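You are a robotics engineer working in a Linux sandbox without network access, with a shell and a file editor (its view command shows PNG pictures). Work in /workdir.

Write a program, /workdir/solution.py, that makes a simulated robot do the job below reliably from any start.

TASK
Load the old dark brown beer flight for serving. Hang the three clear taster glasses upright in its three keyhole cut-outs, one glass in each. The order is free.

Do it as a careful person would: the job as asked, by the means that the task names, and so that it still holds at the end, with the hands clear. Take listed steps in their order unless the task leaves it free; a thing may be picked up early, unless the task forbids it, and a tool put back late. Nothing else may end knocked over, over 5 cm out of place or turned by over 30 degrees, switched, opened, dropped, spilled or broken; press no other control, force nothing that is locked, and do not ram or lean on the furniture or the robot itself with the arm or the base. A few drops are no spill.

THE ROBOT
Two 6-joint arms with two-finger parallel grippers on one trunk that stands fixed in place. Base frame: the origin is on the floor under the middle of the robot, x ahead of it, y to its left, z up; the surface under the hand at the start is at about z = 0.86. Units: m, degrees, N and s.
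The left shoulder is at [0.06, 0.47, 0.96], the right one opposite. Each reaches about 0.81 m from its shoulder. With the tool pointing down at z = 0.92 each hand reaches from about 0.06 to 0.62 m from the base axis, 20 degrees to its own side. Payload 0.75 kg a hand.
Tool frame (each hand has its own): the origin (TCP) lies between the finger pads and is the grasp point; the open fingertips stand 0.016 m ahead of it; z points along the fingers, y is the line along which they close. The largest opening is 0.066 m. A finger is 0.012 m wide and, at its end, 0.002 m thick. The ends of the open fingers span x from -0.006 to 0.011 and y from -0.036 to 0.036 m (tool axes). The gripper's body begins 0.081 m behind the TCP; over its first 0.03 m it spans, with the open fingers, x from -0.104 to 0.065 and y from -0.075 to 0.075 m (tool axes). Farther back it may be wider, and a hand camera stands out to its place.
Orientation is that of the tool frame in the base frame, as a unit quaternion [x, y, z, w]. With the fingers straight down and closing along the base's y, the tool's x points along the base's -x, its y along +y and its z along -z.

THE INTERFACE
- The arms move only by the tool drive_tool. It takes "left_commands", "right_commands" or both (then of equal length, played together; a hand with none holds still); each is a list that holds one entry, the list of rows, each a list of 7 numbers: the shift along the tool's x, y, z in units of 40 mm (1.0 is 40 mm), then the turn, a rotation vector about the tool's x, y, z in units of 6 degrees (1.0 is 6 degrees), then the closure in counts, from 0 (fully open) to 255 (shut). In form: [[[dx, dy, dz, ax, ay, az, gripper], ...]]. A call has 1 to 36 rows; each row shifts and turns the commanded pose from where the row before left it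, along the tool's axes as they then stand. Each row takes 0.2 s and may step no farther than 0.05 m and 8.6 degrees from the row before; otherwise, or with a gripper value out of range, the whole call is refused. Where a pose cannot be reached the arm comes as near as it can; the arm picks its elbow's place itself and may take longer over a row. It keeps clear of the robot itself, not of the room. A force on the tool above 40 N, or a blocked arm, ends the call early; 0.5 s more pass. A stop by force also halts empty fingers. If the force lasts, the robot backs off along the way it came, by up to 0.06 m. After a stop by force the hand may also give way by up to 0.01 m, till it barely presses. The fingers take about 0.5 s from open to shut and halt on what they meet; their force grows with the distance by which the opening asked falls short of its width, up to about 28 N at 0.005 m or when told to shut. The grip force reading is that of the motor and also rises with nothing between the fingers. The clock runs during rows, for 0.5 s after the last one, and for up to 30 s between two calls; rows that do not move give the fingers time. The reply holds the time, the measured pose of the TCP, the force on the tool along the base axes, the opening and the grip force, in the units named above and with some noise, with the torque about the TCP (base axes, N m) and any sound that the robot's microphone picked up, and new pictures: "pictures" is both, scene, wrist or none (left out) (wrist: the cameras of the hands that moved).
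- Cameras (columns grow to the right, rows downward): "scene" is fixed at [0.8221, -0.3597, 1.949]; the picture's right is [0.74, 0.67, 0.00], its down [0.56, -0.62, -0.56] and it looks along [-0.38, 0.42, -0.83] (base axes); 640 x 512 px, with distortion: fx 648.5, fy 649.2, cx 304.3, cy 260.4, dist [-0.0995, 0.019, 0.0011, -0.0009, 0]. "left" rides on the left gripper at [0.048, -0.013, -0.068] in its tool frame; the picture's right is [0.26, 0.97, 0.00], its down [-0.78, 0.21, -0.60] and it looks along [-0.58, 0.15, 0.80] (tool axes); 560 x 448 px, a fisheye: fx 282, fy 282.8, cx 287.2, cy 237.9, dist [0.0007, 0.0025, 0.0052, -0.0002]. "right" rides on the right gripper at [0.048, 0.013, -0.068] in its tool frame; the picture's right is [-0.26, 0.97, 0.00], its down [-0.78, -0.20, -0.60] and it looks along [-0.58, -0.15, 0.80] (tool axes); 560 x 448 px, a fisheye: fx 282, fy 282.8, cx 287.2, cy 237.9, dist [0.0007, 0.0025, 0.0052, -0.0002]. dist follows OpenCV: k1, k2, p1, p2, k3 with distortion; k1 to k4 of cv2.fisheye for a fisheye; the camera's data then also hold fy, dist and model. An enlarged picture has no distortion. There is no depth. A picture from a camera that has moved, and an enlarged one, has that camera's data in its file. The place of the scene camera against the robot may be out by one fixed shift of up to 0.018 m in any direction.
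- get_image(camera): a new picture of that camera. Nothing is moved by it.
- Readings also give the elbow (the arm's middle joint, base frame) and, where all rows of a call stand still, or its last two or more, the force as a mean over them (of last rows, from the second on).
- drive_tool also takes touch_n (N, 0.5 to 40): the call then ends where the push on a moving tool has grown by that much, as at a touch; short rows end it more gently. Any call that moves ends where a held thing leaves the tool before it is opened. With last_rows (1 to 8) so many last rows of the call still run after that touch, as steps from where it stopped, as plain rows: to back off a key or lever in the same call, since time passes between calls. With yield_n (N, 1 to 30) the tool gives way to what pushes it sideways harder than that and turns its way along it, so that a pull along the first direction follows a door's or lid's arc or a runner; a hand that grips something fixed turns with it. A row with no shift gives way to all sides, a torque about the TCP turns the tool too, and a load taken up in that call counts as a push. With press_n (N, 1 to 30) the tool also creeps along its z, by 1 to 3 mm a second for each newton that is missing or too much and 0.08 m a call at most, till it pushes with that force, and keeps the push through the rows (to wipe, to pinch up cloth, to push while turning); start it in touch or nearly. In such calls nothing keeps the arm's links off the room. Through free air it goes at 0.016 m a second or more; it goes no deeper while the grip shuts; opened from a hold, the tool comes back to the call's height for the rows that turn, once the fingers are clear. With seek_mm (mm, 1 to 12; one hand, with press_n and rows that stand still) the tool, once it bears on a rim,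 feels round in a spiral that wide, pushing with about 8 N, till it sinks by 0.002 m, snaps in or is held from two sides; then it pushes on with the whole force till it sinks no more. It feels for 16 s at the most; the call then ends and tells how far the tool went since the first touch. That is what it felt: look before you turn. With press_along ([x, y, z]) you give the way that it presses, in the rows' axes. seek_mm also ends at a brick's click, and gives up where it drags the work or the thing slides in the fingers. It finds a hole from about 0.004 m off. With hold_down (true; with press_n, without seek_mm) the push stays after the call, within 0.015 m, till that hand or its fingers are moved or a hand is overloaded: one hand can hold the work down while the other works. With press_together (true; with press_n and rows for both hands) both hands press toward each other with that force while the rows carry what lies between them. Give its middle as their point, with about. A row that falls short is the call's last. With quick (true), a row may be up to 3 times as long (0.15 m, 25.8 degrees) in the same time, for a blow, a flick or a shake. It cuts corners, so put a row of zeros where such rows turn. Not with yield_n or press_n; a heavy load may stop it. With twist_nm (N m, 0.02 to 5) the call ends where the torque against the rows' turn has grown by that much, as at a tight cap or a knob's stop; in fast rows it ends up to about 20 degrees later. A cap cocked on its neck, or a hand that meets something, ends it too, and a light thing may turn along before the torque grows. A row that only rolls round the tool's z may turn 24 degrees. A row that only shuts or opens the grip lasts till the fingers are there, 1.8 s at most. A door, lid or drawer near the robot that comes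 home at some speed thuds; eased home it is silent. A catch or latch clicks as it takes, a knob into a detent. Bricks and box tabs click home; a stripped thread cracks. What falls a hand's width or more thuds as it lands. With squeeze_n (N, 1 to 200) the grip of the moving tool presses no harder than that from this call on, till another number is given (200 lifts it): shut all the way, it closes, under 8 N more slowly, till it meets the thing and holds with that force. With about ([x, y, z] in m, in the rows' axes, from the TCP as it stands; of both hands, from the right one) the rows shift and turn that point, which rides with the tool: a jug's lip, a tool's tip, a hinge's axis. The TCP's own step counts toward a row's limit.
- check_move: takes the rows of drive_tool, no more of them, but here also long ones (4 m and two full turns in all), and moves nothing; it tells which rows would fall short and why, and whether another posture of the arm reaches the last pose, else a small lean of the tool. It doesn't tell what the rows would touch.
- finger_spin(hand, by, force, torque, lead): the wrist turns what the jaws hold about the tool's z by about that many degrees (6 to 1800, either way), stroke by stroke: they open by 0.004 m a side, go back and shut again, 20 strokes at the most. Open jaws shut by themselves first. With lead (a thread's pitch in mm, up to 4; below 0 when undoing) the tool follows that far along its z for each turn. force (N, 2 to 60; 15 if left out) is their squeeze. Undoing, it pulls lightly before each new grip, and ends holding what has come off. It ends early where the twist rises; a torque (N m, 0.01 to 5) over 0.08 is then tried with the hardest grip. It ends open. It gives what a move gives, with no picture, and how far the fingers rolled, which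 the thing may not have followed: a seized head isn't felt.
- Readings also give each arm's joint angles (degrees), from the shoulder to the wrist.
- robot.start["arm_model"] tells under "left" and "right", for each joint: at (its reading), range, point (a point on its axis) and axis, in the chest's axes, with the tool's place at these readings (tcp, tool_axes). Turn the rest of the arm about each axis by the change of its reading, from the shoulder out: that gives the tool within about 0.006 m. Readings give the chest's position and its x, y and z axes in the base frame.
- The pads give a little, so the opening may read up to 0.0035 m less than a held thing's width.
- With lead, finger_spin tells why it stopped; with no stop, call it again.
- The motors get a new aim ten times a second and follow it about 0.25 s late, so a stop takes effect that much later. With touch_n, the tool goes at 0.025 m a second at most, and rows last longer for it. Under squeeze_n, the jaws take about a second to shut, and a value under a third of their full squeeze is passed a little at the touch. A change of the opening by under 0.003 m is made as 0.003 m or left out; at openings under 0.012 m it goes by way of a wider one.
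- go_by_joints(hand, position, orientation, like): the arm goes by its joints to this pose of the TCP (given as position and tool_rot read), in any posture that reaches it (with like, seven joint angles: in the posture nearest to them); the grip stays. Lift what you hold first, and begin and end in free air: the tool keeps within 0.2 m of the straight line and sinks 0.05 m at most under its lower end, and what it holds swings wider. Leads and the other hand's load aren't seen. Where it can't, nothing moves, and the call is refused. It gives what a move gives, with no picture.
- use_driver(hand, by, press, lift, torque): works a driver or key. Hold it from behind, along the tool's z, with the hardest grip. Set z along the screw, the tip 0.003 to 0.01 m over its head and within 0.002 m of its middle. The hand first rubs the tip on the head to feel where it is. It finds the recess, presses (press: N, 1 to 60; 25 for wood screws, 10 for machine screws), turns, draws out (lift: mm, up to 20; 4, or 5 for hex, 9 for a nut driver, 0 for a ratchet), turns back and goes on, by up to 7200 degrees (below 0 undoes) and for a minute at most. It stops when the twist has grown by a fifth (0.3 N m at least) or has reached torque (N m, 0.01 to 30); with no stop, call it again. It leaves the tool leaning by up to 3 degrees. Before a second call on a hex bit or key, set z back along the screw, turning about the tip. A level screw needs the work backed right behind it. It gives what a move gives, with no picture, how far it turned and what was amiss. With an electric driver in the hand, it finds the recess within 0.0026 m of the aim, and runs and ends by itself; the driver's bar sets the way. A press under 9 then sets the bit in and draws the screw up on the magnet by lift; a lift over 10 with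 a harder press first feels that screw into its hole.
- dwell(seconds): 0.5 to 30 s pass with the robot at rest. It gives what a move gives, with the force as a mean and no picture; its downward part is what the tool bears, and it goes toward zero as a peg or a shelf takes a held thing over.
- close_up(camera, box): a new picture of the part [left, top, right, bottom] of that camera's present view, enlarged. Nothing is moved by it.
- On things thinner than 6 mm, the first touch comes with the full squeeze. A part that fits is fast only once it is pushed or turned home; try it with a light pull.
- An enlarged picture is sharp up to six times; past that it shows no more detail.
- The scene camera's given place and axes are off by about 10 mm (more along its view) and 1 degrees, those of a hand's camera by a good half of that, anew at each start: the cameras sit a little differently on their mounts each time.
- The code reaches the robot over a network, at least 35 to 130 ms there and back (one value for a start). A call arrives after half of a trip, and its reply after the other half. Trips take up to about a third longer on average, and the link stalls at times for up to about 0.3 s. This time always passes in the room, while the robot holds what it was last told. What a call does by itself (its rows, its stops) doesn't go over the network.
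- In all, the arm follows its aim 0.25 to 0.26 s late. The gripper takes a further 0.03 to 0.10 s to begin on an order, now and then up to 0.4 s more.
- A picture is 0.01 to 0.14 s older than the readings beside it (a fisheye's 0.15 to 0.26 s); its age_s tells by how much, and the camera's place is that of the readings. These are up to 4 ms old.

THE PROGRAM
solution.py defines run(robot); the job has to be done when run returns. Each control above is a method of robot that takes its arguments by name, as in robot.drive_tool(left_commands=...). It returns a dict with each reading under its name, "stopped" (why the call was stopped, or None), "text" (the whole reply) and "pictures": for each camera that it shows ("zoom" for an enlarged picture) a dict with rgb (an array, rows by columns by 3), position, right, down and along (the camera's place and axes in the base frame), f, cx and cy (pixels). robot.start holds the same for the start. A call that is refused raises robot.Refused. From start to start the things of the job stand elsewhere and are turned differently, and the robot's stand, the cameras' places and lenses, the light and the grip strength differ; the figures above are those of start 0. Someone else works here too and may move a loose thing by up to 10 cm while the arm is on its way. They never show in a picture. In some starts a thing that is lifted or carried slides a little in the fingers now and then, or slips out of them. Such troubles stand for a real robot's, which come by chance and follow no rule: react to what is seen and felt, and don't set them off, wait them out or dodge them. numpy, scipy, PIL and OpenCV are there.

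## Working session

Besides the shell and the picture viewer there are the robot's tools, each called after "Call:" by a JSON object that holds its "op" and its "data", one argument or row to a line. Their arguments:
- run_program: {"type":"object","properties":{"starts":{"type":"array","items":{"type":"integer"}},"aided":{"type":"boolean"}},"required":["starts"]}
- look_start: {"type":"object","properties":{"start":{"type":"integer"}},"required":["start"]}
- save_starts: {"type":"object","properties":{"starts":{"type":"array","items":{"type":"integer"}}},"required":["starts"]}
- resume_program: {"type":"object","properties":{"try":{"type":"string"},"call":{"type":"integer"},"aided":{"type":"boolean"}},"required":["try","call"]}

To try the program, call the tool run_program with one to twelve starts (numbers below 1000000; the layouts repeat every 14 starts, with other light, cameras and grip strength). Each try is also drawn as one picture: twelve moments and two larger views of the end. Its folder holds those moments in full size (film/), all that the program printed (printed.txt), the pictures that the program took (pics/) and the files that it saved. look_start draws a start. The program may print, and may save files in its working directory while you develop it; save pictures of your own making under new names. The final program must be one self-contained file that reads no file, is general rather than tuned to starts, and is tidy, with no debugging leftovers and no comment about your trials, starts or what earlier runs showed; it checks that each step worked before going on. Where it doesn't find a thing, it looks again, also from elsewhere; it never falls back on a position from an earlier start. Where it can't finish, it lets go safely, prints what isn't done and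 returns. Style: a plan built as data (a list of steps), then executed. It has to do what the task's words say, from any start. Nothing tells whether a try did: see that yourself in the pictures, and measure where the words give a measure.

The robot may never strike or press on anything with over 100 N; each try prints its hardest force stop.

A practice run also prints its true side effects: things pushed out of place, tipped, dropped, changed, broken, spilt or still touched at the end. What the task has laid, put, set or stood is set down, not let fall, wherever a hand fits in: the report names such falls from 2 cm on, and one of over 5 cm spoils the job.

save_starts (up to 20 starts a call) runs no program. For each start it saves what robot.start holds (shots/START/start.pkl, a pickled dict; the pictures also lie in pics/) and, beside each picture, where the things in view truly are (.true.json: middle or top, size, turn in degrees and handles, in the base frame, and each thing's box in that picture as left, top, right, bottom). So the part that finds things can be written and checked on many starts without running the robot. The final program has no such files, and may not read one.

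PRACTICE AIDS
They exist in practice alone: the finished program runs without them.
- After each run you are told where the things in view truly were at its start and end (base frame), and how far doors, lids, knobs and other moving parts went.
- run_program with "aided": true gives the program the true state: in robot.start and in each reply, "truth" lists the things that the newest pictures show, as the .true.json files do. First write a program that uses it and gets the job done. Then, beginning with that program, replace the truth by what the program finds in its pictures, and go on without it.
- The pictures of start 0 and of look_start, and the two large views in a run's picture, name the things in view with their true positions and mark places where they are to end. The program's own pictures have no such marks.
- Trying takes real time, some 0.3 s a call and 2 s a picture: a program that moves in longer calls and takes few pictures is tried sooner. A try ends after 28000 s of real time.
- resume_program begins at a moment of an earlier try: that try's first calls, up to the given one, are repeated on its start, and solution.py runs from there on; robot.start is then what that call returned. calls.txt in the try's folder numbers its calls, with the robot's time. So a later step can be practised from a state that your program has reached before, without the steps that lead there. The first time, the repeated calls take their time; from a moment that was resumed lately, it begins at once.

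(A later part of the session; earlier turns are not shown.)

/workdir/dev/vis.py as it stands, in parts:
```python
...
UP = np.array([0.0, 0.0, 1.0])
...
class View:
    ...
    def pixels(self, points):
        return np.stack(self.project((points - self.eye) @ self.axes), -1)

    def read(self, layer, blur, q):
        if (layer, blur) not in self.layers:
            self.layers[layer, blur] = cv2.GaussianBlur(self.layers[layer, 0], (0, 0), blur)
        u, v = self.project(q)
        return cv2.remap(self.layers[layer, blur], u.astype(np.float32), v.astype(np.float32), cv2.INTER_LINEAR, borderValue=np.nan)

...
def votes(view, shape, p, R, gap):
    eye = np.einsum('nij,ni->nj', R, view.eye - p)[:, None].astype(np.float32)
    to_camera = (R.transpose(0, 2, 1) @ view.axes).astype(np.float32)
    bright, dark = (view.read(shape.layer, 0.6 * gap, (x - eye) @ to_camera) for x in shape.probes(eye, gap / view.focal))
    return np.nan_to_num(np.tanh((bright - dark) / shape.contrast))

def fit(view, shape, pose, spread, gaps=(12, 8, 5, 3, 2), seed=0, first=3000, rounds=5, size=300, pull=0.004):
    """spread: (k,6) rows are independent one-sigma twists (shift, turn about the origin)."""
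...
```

View /tmp/m.png

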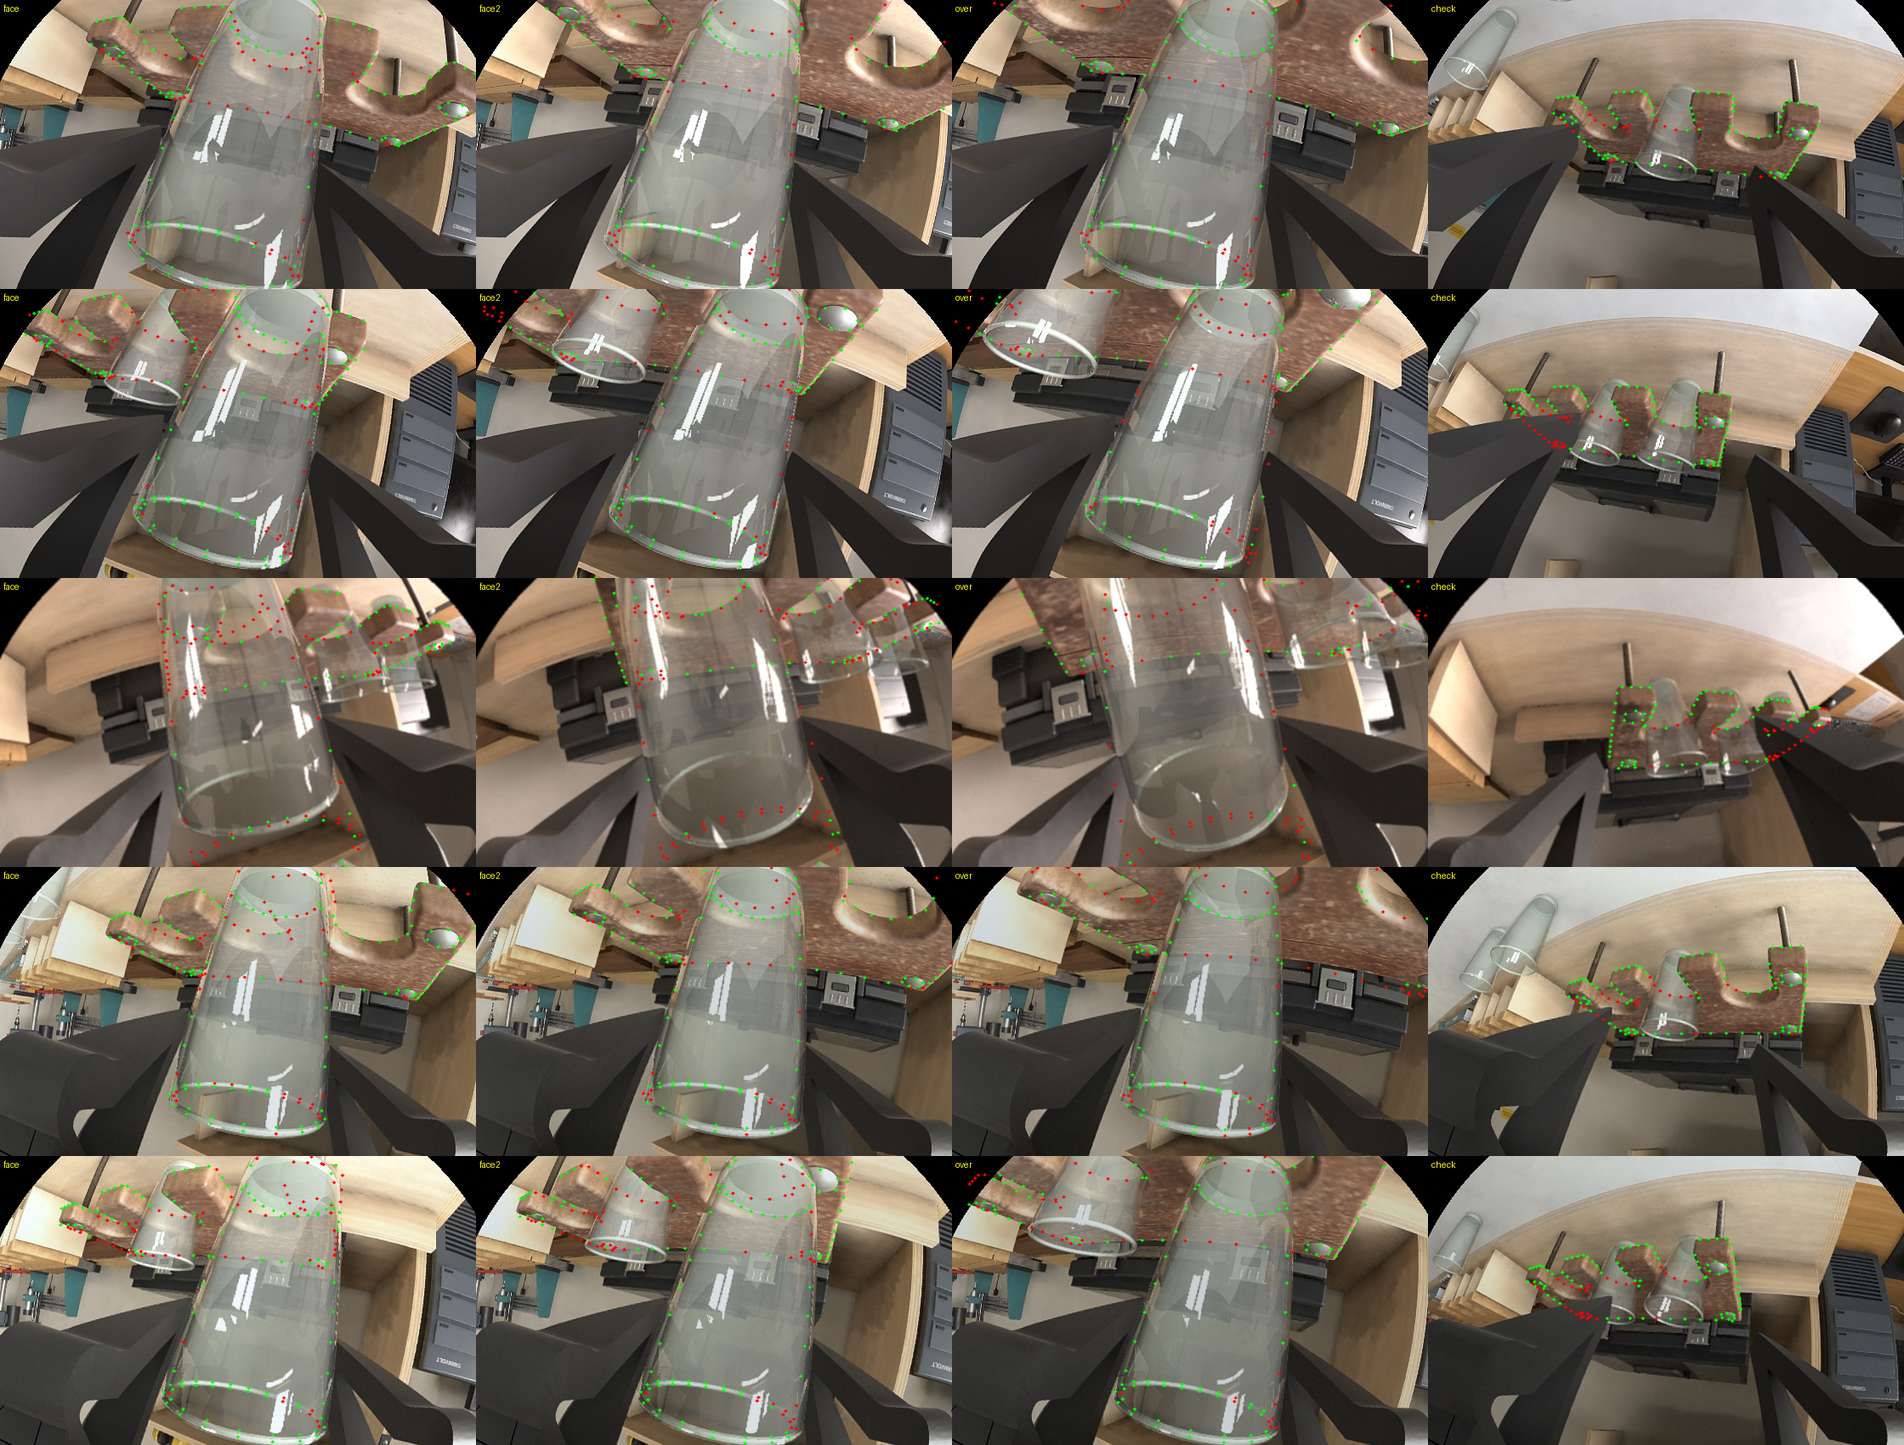

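```bash
cd /workdir; rm -f /tmp/m.png; cat > dev/t9.py <<'E'
import pickle,numpy as np,sys
np.set_printoptions(precision=2,suppress=True,linewidth=200)
for run in sys.argv[1:]:
    log,tr=pickle.load(open(f'runs/{run}/log.pkl','rb'))
    for sd in ('left','right'):
        for j in range(6):
            out=f'{run} {sd:5s} J{j+1}'
            for w in (1,-1):
                X=[];Y=[]
                for side,q,way,seen,ff,J,grip,step,here,*_ in tr:
                    moved=q+ff-seen-here
                    if side!=sd or way[j]!=w or moved[j]*w<np.radians(0.15): continue
                    x=0.306*np.cos(q[1])+0.3*np.cos(q[2]-q[1])
                    X.append([1,x-0.45,grip>0]); Y.append(np.degrees(seen[j]))
                if len(Y)<4: continue
                X=np.array(X,float);Y=np.array(Y); c=np.linalg.lstsq(X,Y,rcond=None)[0]
                out+=f' | {w:+d} n={len(Y):2d} c={c} sd={Y.std():.2f} res={(Y-X@c).std():.2f}'
            print(out)
E
python3 dev/t9.py 006_start0 004_start1; python3 - <<'E'
import pickle,numpy as np
np.set_printoptions(precision=2,suppress=True,linewidth=200)
log,tr=pickle.load(open('/workdir/runs/006_start0/log.pkl','rb'))
for side,q,way,seen,ff,J,grip,step,here,f,t in tr[:45]:
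    print(side[0],grip,'want',np.degrees(q-here)[:3],'ff',np.degrees(ff)[:3],'seen',np.degrees(seen)[:3],'moved',np.degrees(q+ff-seen-here)[:3],round(0.306*np.cos(q[1])+0.3*np.cos(q[2]-q[1]),2),f)
E
```

```text
006_start0 left  J1 | +1 n=18 c=[-0.02 -0.73  0.13] sd=0.19 res=0.18 | -1 n=10 c=[-0.25 -0.11  0.1 ] sd=0.14 res=0.14
006_start0 left  J2 | +1 n=13 c=[2.36 5.26 0.22] sd=0.42 res=0.20 | -1 n=22 c=[-0.08  0.18  0.43] sd=0.34 res=0.25
006_start0 left  J3 | +1 n=23 c=[ 0.13 -0.01 -0.19] sd=0.22 res=0.20 | -1 n=21 c=[-0.9  -0.25 -0.03] sd=0.28 res=0.27
006_start0 left  J4 | +1 n=15 c=[ 2.05  5.81 -1.61] sd=0.52 res=0.38 | -1 n=14 c=[ 0.06 -0.56  0.06] sd=0.39 res=0.38
006_start0 left  J5 | +1 n=13 c=[ 0.12  1.25 -0.23] sd=0.28 res=0.25 | -1 n=15 c=[-0.16  0.09 -0.26] sd=0.26 res=0.23
006_start0 left  J6 | +1 n=14 c=[0.03 1.33 0.07] sd=0.41 res=0.38 | -1 n=15 c=[-2.05 -6.58  1.81] sd=0.63 res=0.49
006_start0 right J1 | +1 n= 8 c=[ 0.19 -0.1  -0.04] sd=0.14 res=0.13 | -1 n= 9 c=[-0.02  0.92 -0.28] sd=0.09 res=0.08
006_start0 right J2 | +1 n= 9 c=[2.47 4.81 0.07] sd=0.60 res=0.17 | -1 n=12 c=[-0.99 -8.97  1.9 ] sd=0.56 res=0.49
006_start0 right J3 | +1 n=15 c=[ 0.14 -0.2  -0.36] sd=0.52 res=0.48 | -1 n=15 c=[-0.68 -0.17  0.05] sd=0.49 res=0.49
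006_start0 right J4 | +1 n= 7 c=[ 0.36  0.27 -0.69] sd=0.57 res=0.47 | -1 n= 8 c=[-0.79 -2.95  0.8 ] sd=0.33 res=0.27
006_start0 right J5 | +1 n= 8 c=[ 0.31  0.68 -0.34] sd=0.31 res=0.28 | -1 n= 6 c=[-0.49 -3.81  0.96] sd=0.14 res=0.10
006_start0 right J6 | +1 n= 8 c=[ 0.78  3.08 -1.98] sd=0.64 res=0.24 | -1 n= 8 c=[-0.4  -1.7   0.38] sd=0.49 res=0.47
l 0 want [-21.87  -7.4    5.02] ff [-0.15 -0.2   0.  ] seen [-0.13 -0.18 -0.3 ] moved [-21.89  -7.42   5.32] 0.25 [1.4, 0.7, 7.5]
l 0 want [-11.53   4.95  26.26] ff [-0.13  1.6  -0.3 ] seen [-0.15  1.13  0.33] moved [-11.51   5.42  25.63] 0.19 [8.6, -7.9, 2.3]
l 0 want [-0.02 -3.88  3.74] ff [-0.15 -0.18  0.33] seen [ 0.26 -0.16  0.07] moved [-0.44 -3.9   4.01] 0.19 [-1.5, 1.4, 4.1]
l 0 want [ 0.42 -4.23  2.43] ff [ 0.15 -0.16  0.07] seen [ 0.09 -0.32  0.05] moved [ 0.48 -4.06  2.44] 0.19 [0.1, -2.4, 6.0]
l 0 want [ 2.86 -8.57  0.47] ff [ 0.09 -0.32  0.05] seen [0.67 0.41 0.31] moved [ 2.29 -9.31  0.21] 0.2 [1.3, -1.9, 6.4]
l 0 want [ 5.49 -3.48 -4.35] ff [ 0.67  0.41 -0.9 ] seen [ 0.13 -0.15 -0.71] moved [ 6.03 -2.92 -4.54] 0.22 [-12.1, 3.8, 1.9]
l 0 want [-0.36 -0.41  0.  ] ff [-0.15 -0.15 -0.71] seen [-0.37 -0.43 -0.59] moved [-0.14 -0.13 -0.13] 0.22 [-9.3, 7.8, 1.0]
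l 0 want [0.   0.   0.17] ff [-0.37 -0.43  0.31] seen [-0.14 -0.22  0.08] moved [-0.24 -0.21  0.39] 0.22 [3.8, 2.3, 4.3]
l 0 want [ 0.14  0.   -0.21] ff [ 0.13 -0.22 -0.71] seen [ 0.   -0.06 -0.84] moved [ 0.27 -0.16 -0.08] 0.22 [-10.1, 3.8, 0.7]
l 0 want [ 3.5  -2.58 -5.58] ff [ 0.    1.13 -0.84] seen [ 0.11  1.6  -0.6 ] moved [ 3.39 -3.05 -5.82] 0.25 [-1.7, -0.5, -10.2]
l 0 want [0.   0.48 0.15] ff [0.11 1.6  0.08] seen [-0.02  1.49  0.22] moved [0.13 0.59 0.01] 0.25 [8.4, -6.5, -6.6]
l 255 want [ -0.13  14.51 -12.78] ff [-0.13  1.49 -0.6 ] seen [ 0.05  1.3  -1.17] moved [ -0.3   14.69 -12.21] 0.25 [-0.5, -2.3, -9.4]
l 255 want [-13.69 -30.82 -36.  ] ff [-0.37 -0.43 -1.17] seen [-0.21  0.84 -1.03] moved [-13.86 -32.09 -36.14] 0.41 [-10.1, 11.5, -3.2]
l 255 want [ 2.66 -5.38 -9.71] ff [ 0.11  0.84 -1.03] seen [ 0.11  0.95 -0.14] moved [  2.66  -5.5  -10.6 ] 0.45 [-12.9, 13.5, -4.7]
l 255 want [0.   0.   0.48] ff [0.11 0.95 0.22] seen [-0.08  0.96  0.07] moved [ 0.19 -0.01  0.63] 0.45 [1.4, -3.3, 1.6]
l 255 want [ 2.59 -6.92 -8.4 ] ff [ 0.11  0.95 -0.14] seen [ 0.09  0.46 -0.91] moved [ 2.62 -6.43 -7.62] 0.48 [-14.9, 13.6, -4.6]
l 255 want [ 0.   -0.54 -1.05] ff [ 0.09  0.46 -0.91] seen [ 0.11  0.45 -1.01] moved [-0.02 -0.52 -0.96] 0.48 [-16.9, 13.6, -5.2]
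l 255 want [-0.02 -1.68  4.73] ff [0.11 0.45 0.07] seen [ 0.06  0.48 -0.08] moved [ 0.02 -1.7   4.89] 0.48 [2.5, -2.8, 4.6]
l 255 want [-0.12  0.   -0.29] ff [-0.21  0.48 -1.01] seen [-0.2   0.53 -1.11] moved [-0.12 -0.05 -0.18] 0.48 [-13.3, 12.7, -2.1]
l 255 want [0.07 0.   0.  ] ff [ 0.09  0.53 -1.11] seen [ 0.18  0.54 -1.05] moved [-0.01 -0.01 -0.06] 0.48 [-12.2, 9.6, -3.7]
l 255 want [0.07 0.   0.15] ff [ 0.18  0.54 -0.08] seen [ 0.05  0.54 -0.56] moved [0.19 0.   0.62] 0.48 [2.8, -3.7, 2.3]
l 255 want [ 0.    0.17 -0.31] ff [ 0.05  1.3  -1.11] seen [ 0.06  1.52 -1.03] moved [-0.01 -0.05 -0.4 ] 0.48 [-9.0, 6.7, -5.8]
l 255 want [-0.05 -1.75  2.75] ff [ 0.06  0.48 -0.56] seen [ 0.04  0.27 -0.  ] moved [-0.03 -1.54  2.2 ] 0.48 [0.1, -1.0, 5.6]
l 255 want [-0.1  -0.25  0.48] ff [-0.2   0.27 -0.  ] seen [-0.37  0.27  0.22] moved [ 0.07 -0.24  0.26] 0.48 [4.4, -2.3, 7.8]
l 255 want [0.   0.   0.51] ff [-0.37  0.27  0.22] seen [-0.36  0.26  0.68] moved [-0.01  0.    0.05] 0.48 [8.5, -4.7, 8.1]
l 0 want [-4.61 14.88 17.79] ff [-0.37  1.52  0.68] seen [-0.04  2.24  0.22] moved [-4.93 14.16 18.25] 0.41 [12.5, -12.0, -4.3]
l 0 want [-0.49 12.55 -7.13] ff [-0.04  2.24 -1.03] seen [-0.15  1.66 -1.48] moved [-0.38 13.13 -6.69] 0.38 [0.7, 0.6, -8.8]
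l 0 want [-13.34   2.08   3.25] ff [-0.15  1.66  0.22] seen [-0.18  1.56  0.2 ] moved [-13.31   2.18   3.27] 0.36 [9.8, -13.5, 3.1]
l 0 want [-6.34  4.77 28.58] ff [-0.18  1.56  0.2 ] seen [-0.27  1.54  0.4 ] moved [-6.26  4.8  28.39] 0.3 [7.1, -13.3, -0.4]
l 0 want [-0.09 -2.77  2.62] ff [-0.27  0.27  0.4 ] seen [-0.04 -0.11  0.33] moved [-0.31 -2.39  2.69] 0.3 [3.6, -0.5, 7.2]
l 0 want [ 0.22 -3.56  1.97] ff [ 0.05 -0.11  0.33] seen [ 0.14 -0.29 -0.05] moved [ 0.14 -3.37  2.34] 0.3 [1.5, -2.2, 4.6]
l 0 want [ 1.59 -6.42 -1.19] ff [ 0.14 -0.29 -1.48] seen [ 0.26 -0.19 -0.81] moved [ 1.48 -6.53 -1.86] 0.31 [-6.0, 9.4, 3.4]
l 0 want [0.18 0.   0.45] ff [ 0.26 -0.19 -0.05] seen [ 0.07 -0.08 -0.21] moved [ 0.36 -0.11  0.61] 0.31 [0.0, -2.3, 3.6]
l 0 want [ 2.41 -3.57 -5.67] ff [ 0.07 -0.19 -0.81] seen [-0.02 -0.07 -0.86] moved [ 2.5  -3.69 -5.61] 0.34 [-8.2, 10.1, 3.2]
l 0 want [ 0.    0.22 -0.22] ff [-0.02  1.54 -0.86] seen [-0.05  1.77 -0.76] moved [ 0.03 -0.01 -0.33] 0.34 [-1.5, 0.9, -8.4]
l 0 want [0.   0.24 0.13] ff [-0.05  1.77 -0.21] seen [-0.08  1.97 -0.03] moved [ 0.03  0.04 -0.04] 0.34 [3.2, -8.1, -7.4]
l 0 want [0.   0.23 0.13] ff [-0.08  1.97 -0.03] seen [-0.14  1.97  0.14] moved [ 0.06  0.23 -0.04] 0.34 [4.1, -10.6, -7.3]
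l 0 want [0.   0.   0.15] ff [-0.14  1.97  0.14] seen [-0.18  1.82  0.13] moved [0.04 0.14 0.17] 0.34 [6.0, -13.2, -4.8]
l 0 want [ 2.03 -3.01 -6.36] ff [-0.02  1.97 -0.76] seen [ 0.14  2.3  -0.75] moved [ 1.87 -3.34 -6.36] 0.36 [-1.3, 1.2, -8.5]
l 0 want [0.   0.22 0.  ] ff [ 0.14  2.3  -0.75] seen [ 0.09  2.21 -0.63] moved [ 0.06  0.31 -0.12] 0.36 [-1.9, 1.0, -8.6]
l 255 want [  0.16  10.89 -10.66] ff [ 0.14  2.21 -0.75] seen [ 0.08  2.35 -0.68] moved [  0.22  10.74 -10.74] 0.36 [1.3, 0.0, -10.0]
l 255 want [18.71 -0.96 -1.34] ff [ 0.14 -0.07 -0.68] seen [ 0.36  0.17 -1.13] moved [18.5 -1.2 -0.9] 0.37 [-11.2, 9.3, -5.4]
l 255 want [ 3.11 -6.05 -8.88] ff [ 0.36  0.17 -1.13] seen [ 0.21  0.18 -1.17] moved [ 3.27 -6.06 -8.84] 0.4 [-13.7, 8.0, -3.0]
l 255 want [ 2.55 -5.64 -6.36] ff [ 0.21  0.18 -1.17] seen [ 0.27  0.25 -1.21] moved [ 2.48 -5.7  -6.32] 0.43 [-13.3, 6.6, -2.6]
l 255 want [ 0.05 -2.09  4.2 ] ff [0.27 0.25 0.13] seen [ 0.12  0.35 -0.03] moved [ 0.2  -2.2   4.35] 0.43 [0.5, -3.2, 3.7]Traceback (most recent call last):
  File "/workdir/dev/t9.py", line 10, in <module>
    for side,q,way,seen,ff,J,grip,step,here,*_ in tr:
        ^^^^^^^^^^^^^^^^^^^^^^^^^^^^^^^^^^^^^^
ValueError: not enough values to unpack (expected at least 9, got 8)
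```

```bash
cd /workdir; cat >> dev/vis.py <<'E'

def doubt(view, p, turn, shift, slide=0.0, spin=0.0):
    rows = [np.r_[np.cross(e, p - view.eye), e] * np.radians(turn) for e in np.eye(3)]
    return np.linalg.qr(np.r_[rows, np.eye(6) * (shift, shift, shift, 0, 0, 0), np.eye(6) * (slide, slide, 0, 0, 0, np.radians(spin))])[1]

def scan(view, shape, z, step, yaws, count, apart):
    """Best-scoring places of a shape on a level plane."""
    x, y, yaw = (a.ravel() for a in np.meshgrid(np.arange(0.18, 0.85, step), np.arange(-0.6, 0.6, step), yaws))
    p, R = np.c_[x, y, np.full(len(x), z)], Rot.from_rotvec(yaw[:, None] * UP).as_matrix()
    uv = view.pixels(p)
    keep = ((uv > 0) & (uv < view.rgb.shape[1::-1])).all(1)
    p, R = p[keep], R[keep]
    gap = float(np.round(max(2.0, 0.8 * step * view.focal / np.percentile(np.linalg.norm(p - view.eye, axis=1), 20))))
    score = np.concatenate([votes(view, shape, p[i:i + 2000], R[i:i + 2000], gap).mean(1) for i in range(0, len(p), 2000)])
    for _ in range(count):
        i = score.argmax()
        yield (p[i], R[i]), score[i]
        score[np.linalg.norm(p - p[i], axis=1) < apart] = -1
E
cat > dev/t10.py <<'E'
from t4 import *
import json
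for i in map(int,sys.argv[1:]) if sys.argv[1:] else range(54):
    s=pickle.load(open(f'shots/{i}/start.pkl','rb')); v=View(s['pictures']['scene'])
    T=json.load(open(f'shots/{i}/pics/000_scene.true.json')); T=T if isinstance(T,list) else T[list(T)[0]]
    H=[np.array(t['centre'][:2])-[0.031,0] for t in T if t['name']=='old beer flight'][0]
    GG=np.array([t['centre'][:2] for t in T if 'glass' in t['name']])
    t0=time.time(); out=f'{i:2d} F'
    res=[]
    for pose,sc in scan(v,F,0.969,0.012,np.radians(np.arange(-40,41,10)),3,0.06):
        f,s2=fit(v,F,pose,doubt(v,pose[0],0,0,0.008,4)+np.eye(6)*[0,0,0.008,.015,.015,0],gaps=(4,3,2),first=500,size=160); res.append((s2,sc,f))
    res.sort(key=lambda a:-a[0]); f=res[0][2]
    out+=f' {res[0][0]:.2f}/{res[1][0]:.2f} err{((f[0]-np.r_[H,0.969])*1000).round().astype(int)} yaw{np.degrees(f[1][1,0]):+.0f} G{len(GG)}'
    res=[]
    for pose,sc in scan(v,G,0.86,0.005,[0.],7,0.05):
        g,s2=fit(v,G,pose,np.eye(6)[:5]*[.004,.004,.003,.02,.02,0],gaps=(2,1.5),first=300,size=120); 
        res.append((s2,sc,np.linalg.norm(GG-g[0][:2],axis=1).min()))
    for s2,sc,d in sorted(res,reverse=True)[:5]: out+=f" {'*' if d<0.045 else ' '}{s2:.2f}({sc:.2f},{d*1000:3.0f})"
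    print(out,f'{time.time()-t0:.1f}s',flush=True)
E
python3 dev/t10.py
```

```text
Traceback (most recent call last):
  File "/workdir/dev/t10.py", line 6, in <module>
    H=[np.array(t['centre'][:2])-[0.031,0] for t in T if t['name']=='old beer flight'][0]
                                                    ^
TypeError: 'float' object is not iterable
```

```bash
cd /workdir; head -c 600 shots/0/pics/000_scene.true.json; sed -i 's/T\[list(T)\[0\]\]/[x for x in T.values() if isinstance(x,list) and x and isinstance(x[0],dict)][0]/' dev/t10.py; python3 dev/t10.py
```

```text
{"time_s": 0.0, "things": [{"name": "taster glass", "centre": [0.443, 0.336, 0.913], "size": [0.067, 0.065, 0.105], "yaw": 38.0, "tilt": 0, "foot_top_z": [0.86, 0.965], "box": [400, 202, 436, 255]}, {"name": "old beer flight first keyhole", "top": [0.602, 0.19, 0.906], "size": [0.054, 0.054], "yaw": -90.0}, {"name": "taster glass", "centre": [0.394, 0.067, 0.913], "size": [0.067, 0.065, 0.105], "yaw": 132.0, "tilt": 0, "foot_top_z": [0.86, 0.965], "box": [284, 274, 322, 328]}, {"name": "old beer flight second keyhole", "top": [0.602, 0.1, 0.906], "size": [0.054, 0.054], "yaw": -90.0}, {"name": 0 F 0.77/0.38 err[24 14  3] yaw-1 G3 *0.50(0.52, 33) *0.48(0.47, 29) *0.44(0.39, 26)  0.29(0.29,226)  0.27(0.22,280) 1.2s
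 1 F 0.71/0.36 err[ 0  9 -3] yaw-0 G3 *0.63(0.57,  9) *0.63(0.60, 10) *0.61(0.60,  9)  0.27(0.31,120)  0.27(0.27,199) 1.0s
 2 F 0.70/0.37 err[ 11   8 -11] yaw-0 G3 *0.64(0.46, 16) *0.62(0.57, 18) *0.59(0.58, 17)  0.32(0.35,203)  0.32(0.29,210) 0.9s
 3 F 0.67/0.40 err[30 -2 -3] yaw+1 G3 *0.54(0.49, 26) *0.51(0.47, 33) *0.49(0.49, 37)  0.28(0.29,283)  0.27(0.29,556) 1.4s
 4 F 0.73/0.37 err[-15 -10   5] yaw-0 G3 *0.64(0.61, 18) *0.59(0.59, 15) *0.55(0.53, 17)  0.41(0.36,545)  0.33(0.28,357) 1.2s
 5 F 0.81/0.41 err[ 9 11  1] yaw+1 G3 *0.52(0.49, 15) *0.47(0.46, 19)  0.39(0.35,198)  0.33(0.34,179)  0.29(0.27,112) 1.5s
 6 F 0.77/0.40 err[-12   4 -15] yaw+1 G3 *0.56(0.51, 11) *0.49(0.51, 14) *0.44(0.38, 21)  0.29(0.34,232)  0.26(0.27,255) 1.3s
 7 F 0.71/0.37 err[ 1  5 -9] yaw-1 G3 *0.61(0.56,  8) *0.60(0.52,  9) *0.51(0.52,  8)  0.30(0.34,175)  0.28(0.29,180) 1.0s
 8 F 0.69/0.39 err[  8 -25   8] yaw-0 G3 *0.64(0.58, 18) *0.62(0.60, 19) *0.57(0.53, 23)  0.31(0.33,233)  0.26(0.24,260) 1.1s
 9 F 0.80/0.47 err[-28  -2  -1] yaw+1 G3 *0.56(0.56, 31) *0.46(0.46, 24) *0.43(0.39, 27)  0.30(0.27,195)  0.26(0.26,200) 1.2s
10 F 0.68/0.35 err[ -5  12 -11] yaw-0 G3 *0.62(0.60, 12) *0.56(0.44, 19) *0.55(0.38, 14)  0.34(0.32,173)  0.33(0.36,173) 0.9sTraceback (most recent call last):
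  File "/workdir/dev/t10.py", line 6, in <module>
    H=[np.array(t['centre'][:2])-[0.031,0] for t in T if t['name']=='old beer flight'][0]
      ~~~~~~~~~~~~~~~~~~~~~~~~~~~~~~~~~~~~~~~~~~~~~~~~~~~~~~~~~~~~~~~~~~~~~~~~~~~~~~~~^^^
IndexError: list index out of range
```

```bash
cd /workdir; python3 - <<'E'
s=open('dev/t10.py').read()
s=s.replace("H=[np.array(t['centre'][:2])-[0.031,0] for t in T if t['name']=='old beer flight'][0]","H=np.array(FL[i%14])-[0.031,0]").replace("import json","import json\nfrom obst import FL")
open('dev/t10.py','w').write(s)
E
python3 dev/t10.py $(seq 11 53)
```

```text
11 F 0.76/0.40 err[  0 -19   2] yaw-0 G3 *0.55(0.53, 17) *0.54(0.53, 20) *0.52(0.54, 23)  0.32(0.29,262)  0.31(0.28,133) 1.7s
12 F 0.72/0.38 err[-4  4 -6] yaw-0 G3 *0.62(0.59,  7) *0.60(0.55,  2) *0.54(0.52,  8)  0.27(0.29,236)  0.27(0.28,212) 1.0s
13 F 0.83/0.44 err[-23 -24  -2] yaw+1 G3 *0.64(0.65, 37) *0.64(0.61, 38) *0.62(0.60, 37)  0.31(0.33,237)  0.29(0.30,128) 1.2s
14 F 0.64/0.33 err[1 3 4] yaw-0 G3 *0.56(0.56,  2) *0.55(0.49,  5) *0.44(0.48,  7)  0.29(0.25,355)  0.25(0.24,264) 1.4s
15 F 0.72/0.34 err[ 5  8 -2] yaw-0 G3 *0.77(0.71, 13) *0.72(0.59, 14) *0.66(0.58, 15)  0.29(0.34,336)  0.28(0.28,250) 1.1s
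16 F 0.74/0.38 err[14  8  6] yaw-1 G3 *0.60(0.52, 20) *0.55(0.56, 23) *0.52(0.43, 15)  0.34(0.34,248)  0.32(0.27,399) 1.0s
17 F 0.75/0.42 err[ -3 -20  -6] yaw-0 G3 *0.53(0.47, 21) *0.51(0.39, 21) *0.47(0.43, 22)  0.35(0.30,251)  0.35(0.34,186) 1.2s
18 F 0.74/0.38 err[ 9 21 14] yaw+0 G3 *0.61(0.60, 28) *0.58(0.58, 22) *0.49(0.46, 19)  0.31(0.31,117)  0.31(0.29,148) 1.3s
19 F 0.78/0.39 err[-30 -13   8] yaw+0 G3  0.63(0.59, 51)  0.58(0.57, 48) *0.56(0.53, 39)  0.27(0.27,171)  0.23(0.31,130) 1.1s
20 F 0.82/0.43 err[-24  -2  -7] yaw-1 G3 *0.61(0.63, 16) *0.60(0.59, 28) *0.57(0.57, 24)  0.33(0.29,235)  0.32(0.29,139) 1.0s
21 F 0.80/0.41 err[-16 -21  -3] yaw-0 G3 *0.51(0.53, 27) *0.50(0.49, 28) *0.39(0.40, 27)  0.38(0.38,125)  0.36(0.39,258) 1.5s
22 F 0.75/0.43 err[-5 13 -1] yaw-0 G3 *0.57(0.55, 16) *0.53(0.53, 14) *0.53(0.50, 17)  0.32(0.31,234)  0.30(0.29,228) 1.0s
23 F 0.69/0.38 err[-24  -1   1] yaw+0 G3 *0.64(0.60, 30) *0.62(0.55, 27) *0.62(0.58, 31)  0.26(0.26,141)  0.25(0.25,141) 0.9s
24 F 0.70/0.33 err[8 1 0] yaw+0 G3 *0.60(0.54,  9) *0.56(0.41, 15) *0.54(0.52,  9)  0.35(0.38,172)  0.31(0.32,174) 1.0s
25 F 0.76/0.39 err[ 3 -1 -2] yaw+0 G3 *0.66(0.64,  6) *0.58(0.52,  5) *0.42(0.30,  5)  0.26(0.22,141)  0.22(0.23,174) 1.1s
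26 F 0.75/0.35 err[-23   0   8] yaw-0 G3 *0.55(0.55, 33) *0.54(0.58, 32) *0.52(0.49, 28)  0.31(0.32,209)  0.30(0.31,175) 0.9s
27 F 0.71/0.38 err[ -1 -19  -6] yaw+0 G3 *0.60(0.44, 19) *0.52(0.53, 12) *0.50(0.49, 11)  0.28(0.29,160)  0.26(0.27,378) 1.3s
28 F 0.69/0.34 err[  5 -18   0] yaw-0 G3 *0.67(0.62, 20) *0.65(0.64, 18) *0.61(0.58, 20)  0.27(0.34,196)  0.27(0.21,129) 0.9s
29 F 0.72/0.38 err[-1 -9 15] yaw-0 G3 *0.61(0.61, 28) *0.59(0.57, 24) *0.59(0.58, 19)  0.30(0.28,184)  0.28(0.32,162) 1.1s
30 F 0.70/0.36 err[-15 -16  -4] yaw-1 G3 *0.61(0.61, 24) *0.56(0.55, 26) *0.54(0.56, 20)  0.33(0.35,200)  0.32(0.31,241) 0.9s
31 F 0.69/0.34 err[-9  8 -3] yaw-0 G3 *0.70(0.66, 13) *0.61(0.58, 14) *0.50(0.57, 14)  0.35(0.33,134)  0.31(0.31,242) 1.1s
32 F 0.83/0.39 err[24  4 -8] yaw-0 G3 *0.58(0.57, 29) *0.57(0.49, 26) *0.55(0.47, 29)  0.31(0.36,206)  0.27(0.30,159) 1.2s
33 F 0.75/0.40 err[  4  -5 -16] yaw-0 G3 *0.61(0.57,  9) *0.57(0.61, 19) *0.52(0.48, 12)  0.28(0.32,177)  0.27(0.22,251) 1.0s
34 F 0.58/0.32 err[ 14  -4 -15] yaw-1 G3 *0.65(0.66, 36) *0.62(0.56, 25) *0.57(0.55, 26)  0.30(0.26,200)  0.28(0.25,230) 1.0s
35 F 0.72/0.37 err[  6  23 -12] yaw+0 G3 *0.52(0.47, 31) *0.52(0.56, 23) *0.50(0.37, 29)  0.43(0.40,171)  0.35(0.33,250) 1.1s
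36 F 0.69/0.36 err[-10  -4  -8] yaw+0 G3 *0.65(0.63, 19) *0.62(0.54,  6) *0.60(0.57, 13)  0.34(0.29,374)  0.31(0.31,304) 1.1s
37 F 0.79/0.42 err[-14  -5  -6] yaw-0 G3 *0.53(0.42, 14) *0.53(0.52, 12) *0.50(0.48, 11)  0.35(0.40,170)  0.31(0.35,310) 1.0s
38 F 0.84/0.44 err[-5  4 -5] yaw+1 G3 *0.52(0.43,  5) *0.46(0.43,  4) *0.43(0.40,  5)  0.41(0.40,199)  0.32(0.31,152) 1.2s
39 F 0.80/0.40 err[  2   1 -10] yaw-0 G3 *0.66(0.58,  9) *0.59(0.61, 12) *0.53(0.43,  6)  0.28(0.29,125)  0.22(0.27,197) 1.1s
40 F 0.76/0.39 err[-14  -2  -1] yaw-0 G3 *0.65(0.62, 14) *0.55(0.52, 18) *0.55(0.43, 18)  0.29(0.35,111)  0.28(0.30,157) 0.9s
41 F 0.69/0.35 err[ -2 -11  -7] yaw-1 G3 *0.69(0.69, 12) *0.67(0.66,  9) *0.67(0.57,  8)  0.24(0.29,256)  0.24(0.24, 50) 1.1s
42 F 0.60/0.32 err[ 10 -14   4] yaw+0 G3 *0.60(0.58, 15) *0.58(0.55, 21) *0.57(0.53, 18)  0.31(0.33,207)  0.29(0.35,189) 0.9s
43 F 0.69/0.36 err[10 -7  8] yaw+0 G3 *0.64(0.63,  4) *0.59(0.56,  5) *0.58(0.54,  8)  0.23(0.23,186)  0.21(0.22,216) 0.9s
44 F 0.71/0.35 err[-3  5 -1] yaw-1 G3 *0.59(0.55,  9) *0.54(0.49,  8) *0.53(0.52,  6)  0.30(0.33,176)  0.29(0.33,225) 1.0s
45 F 0.81/0.45 err[ 2  7 -4] yaw+1 G3 *0.64(0.61,  4) *0.60(0.52, 12) *0.44(0.33, 10)  0.36(0.41,322)  0.36(0.34,113) 1.2s
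46 F 0.85/0.46 err[16  4  6] yaw-1 G3 *0.61(0.61, 11) *0.55(0.49, 15) *0.49(0.47, 14)  0.43(0.40,195)  0.35(0.30, 97) 1.2s
47 F 0.83/0.39 err[ 1 24  7] yaw-0 G3 *0.50(0.45, 35) *0.49(0.43, 26) *0.43(0.40, 29)  0.33(0.31,175)  0.30(0.28,206) 1.1s
48 F 0.73/0.39 err[19 -5 -5] yaw-1 G3 *0.51(0.41, 26) *0.51(0.46, 22) *0.50(0.50, 21)  0.34(0.35,257)  0.29(0.24,352) 1.0s
49 F 0.79/0.36 err[ 7 -8  6] yaw-0 G3 *0.59(0.62, 10) *0.53(0.48, 11) *0.49(0.46,  8)  0.40(0.31,315)  0.32(0.37,188) 1.1s
50 F 0.85/0.42 err[14 17 -8] yaw+0 G3 *0.46(0.42, 29) *0.44(0.42, 28)  0.32(0.31,213) *0.31(0.30, 26)  0.30(0.33,531) 1.2s
51 F 0.69/0.34 err[  5   7 -10] yaw-0 G3 *0.59(0.53, 13) *0.56(0.56, 15) *0.47(0.42, 12)  0.38(0.25,251)  0.26(0.32,181) 1.0s
52 F 0.64/0.37 err[-14 -18   1] yaw-0 G3 *0.79(0.73, 20) *0.77(0.68, 20) *0.67(0.63, 21)  0.32(0.32,292)  0.27(0.24,371) 1.1s
53 F 0.81/0.42 err[ -2  -1 -12] yaw+0 G3 *0.59(0.60,  5) *0.53(0.41,  2) *0.46(0.48, 10)  0.29(0.37,200)  0.27(0.26,235) 1.1s
```

```bash
cd /workdir; tail -n 25 runs/004_start0/printed.txt | cut -c1-400; cat runs/004_start0/calls.txt | cut -c1-250 | tail -8; echo; tail -n 40 runs/005_start0/printed.txt | cut -c1-300; python3 - <<'E'
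import pickle
o=pickle.load(open('runs/002_start7/out.pkl','rb'))
print({k:(v if k!='rgb' else v.shape) for k,v in o['g1']['pictures']['zoom'].items()}); print(o['g1'].keys())
E
grep -n close_up runs/002_start7/solution.py
```

```text
  File "<frozen runpy>", line 88, in _run_code
  File "solution.py", line 21, in run
    try: main(L)
         ~~~~^^^
  File "solution.py", line 58, in main
    A.travel(at(g,gate,1.03)); A.glide(at(g,gate,0.94),at(g,0.06,0.935),step=0.015,tol=0.003); shot('pre')
                               ~~~~~~~^^^^^^^^^^^^^^^^^^^^^^^^^^^^^^^^^^^^^^^^^^^^^^^^^^^^^^^
  File "/workdir/dev/arm.py", line 99, in glide
    self.follow(qs[-1:], step); errs.append(np.round((self.pose()[0] - p)*1000,1).tolist())
    ~~~~~~~~~~~^^^^^^^^^^^^^^^
  File "/workdir/dev/arm.py", line 78, in follow
    self.send(poses + poses[-1:])
    ~~~~~~~~~^^^^^^^^^^^^^^^^^^^^
  File "/workdir/dev/arm.py", line 50, in send
    reply = self.link.call('drive_tool', **{self.side + '_commands': [np.array(rows[i:i + 36], float).tolist()]}, **options)
  File "solution.py", line 9, in call
    r=getattr(s.robot,name)(**kw); s.n+=1
           ~~~~~~~~~~~~^^
Refused: row 1 steps farther than a row can; nothing moved
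2 5.1 s drive_tool
3 8.5 s drive_tool
4 12.7 s drive_tool
5 12.7 s get_image
6 14.5 s drive_tool
7 14.5 s get_image
8 16.7 s drive_tool
9 17.8 s drive_tool

leap left [ 2.  -1.1 -4.8] [ 0.12  1.28  0.29  0.06 -0.51  0.23] [8.5, -3.4, 8.2] 1.4
leap right [ 2.   1.3 -4.8] [-0.23  1.22  0.23  0.05 -0.41 -0.01] [8.0, 2.7, 7.9] 3.2
EXTRA 3 taken 
[array([0.443, 0.336, 0.913]), array([0.394, 0.067, 0.913]), array([ 0.457, -0.13 ,  0.913])] [0.602 0.1   0.906]
pitch 29.999999999999996
EXTRA 5 taken 
0 look   #5 t=5.2 p=[0.3738 0.3383 1.0535] w=0.066 g=[0.443, 0.336, 0.913] tilt=0 J=[-17.3, 57.7, 35.7] errs=
EXTRA 7 stops so far 1, the hardest at 40 N
EXTRA 7 stopped in row 10 (left hand) the force on the tool passed its limit at 40 N (the readings are from after the stop); the commanded pose is now the measured one
STOPPED time: 10.3
left_position: [0.3846, 0.3313, 0.9667]
left_tool_rot: [-0.021, 0.848, -0.035, 0.529]
left_ft_force: [12.1, -6.9, -3.9]
left_ft_torque: [-0.1, 0.22, -0.28]
left_width: 0.066
left_finger_force: 0.1
left_joint angles: [42.1, -14.5, 0.0, 149.1, -106.6, 36.9, 135.7]
left_elbow: [0.0472, 0.4821, 1.265]
right_position: [0.3271, -0.4228, 1.0938]
right_tool_rot: [-0.087, 0.983, 0.014, 0.161]
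right_ft_force: [-1.8, -2.1, -2.5]
right_ft_torque: [0.06, -0.11, 0.04]
right_width: 0.066
right_finger_force: 0.1
right_joint angles: [10.0, -28.5, 0.0, 112.5, 0.0, 77.4, -0.1]
right_elbow: [-0.0291, -0.486, 1.2519]
left joints allow a turn about the tool's z of: [310.0, -40.0]
chest position: [-0.0001, 0.0, 0.9602]
chest axes: [[1.0, 0.0, 0.0], [0.0, 1.0, 0.0], [0.0, 0.0, 1.0]]
stops so far: 1, the hardest at 40 N
stopped in row 10 (left hand): the force on the tool passed its limit at 40 N (the readings are from after the stop); the commanded pose is now the measured one
EXTRA 8 taken 
[{'name': 'taster glass', 'centre': [0.373, 0.285, 0.913], 'size': [0.067, 0.065, 0.105], 'yaw': 40.0, 'tilt': 2, 'foot_top_z': [0.859, 0.967]}, {'name': 'taster glass', 'centre': [0.394, 0.067, 0.913], 'size': [0.067, 0.065, 0.105], 'yaw': 132.0, 'tilt': 0, 'foot_top_z': [0.86, 0.965]}, {'name': 't
EXTRA 9 stops so far 1, the hardest at 40 N
EXTRA 10 taken 
EXTRA 11 taken 
EXTRA 12 taken 
[{'name': 'taster glass', 'centre': [0.372, 0.286, 0.913], 'size': [0.067, 0.065, 0.105], 'yaw': 40.0, 'tilt': 2, 'foot_top_z': [0.859, 0.967]}, {'name': 'taster glass', 'centre': [0.394, 0.067, 0.913], 'size': [0.067, 0.065, 0.105], 'yaw': 132.0, 'tilt': 0, 'foot_top_z': [0.86, 0.965]}, {'name': 't
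{'position': array([ 0.9319, -0.0029,  1.6206]), 'right': array([0.1379, 0.9904, 0.    ]), 'down': array([ 0.7403, -0.1031, -0.6643]), 'along': array([-0.6579,  0.0916, -0.7475]), 'f': 3284.8, 'cx': 1005.4, 'cy': -99.2, 'age_s': 0.119, 'rgb': (512, 640, 3)}
dict_keys(['stopped', 'text', '5.07 times; it has an f, cx and cy of its own', 'truth', 'pictures'])
15:        r = robot.close_up(camera='scene', box=b)
18:    r = robot.close_up(camera='left', box=[100, 100, 460, 400])
```

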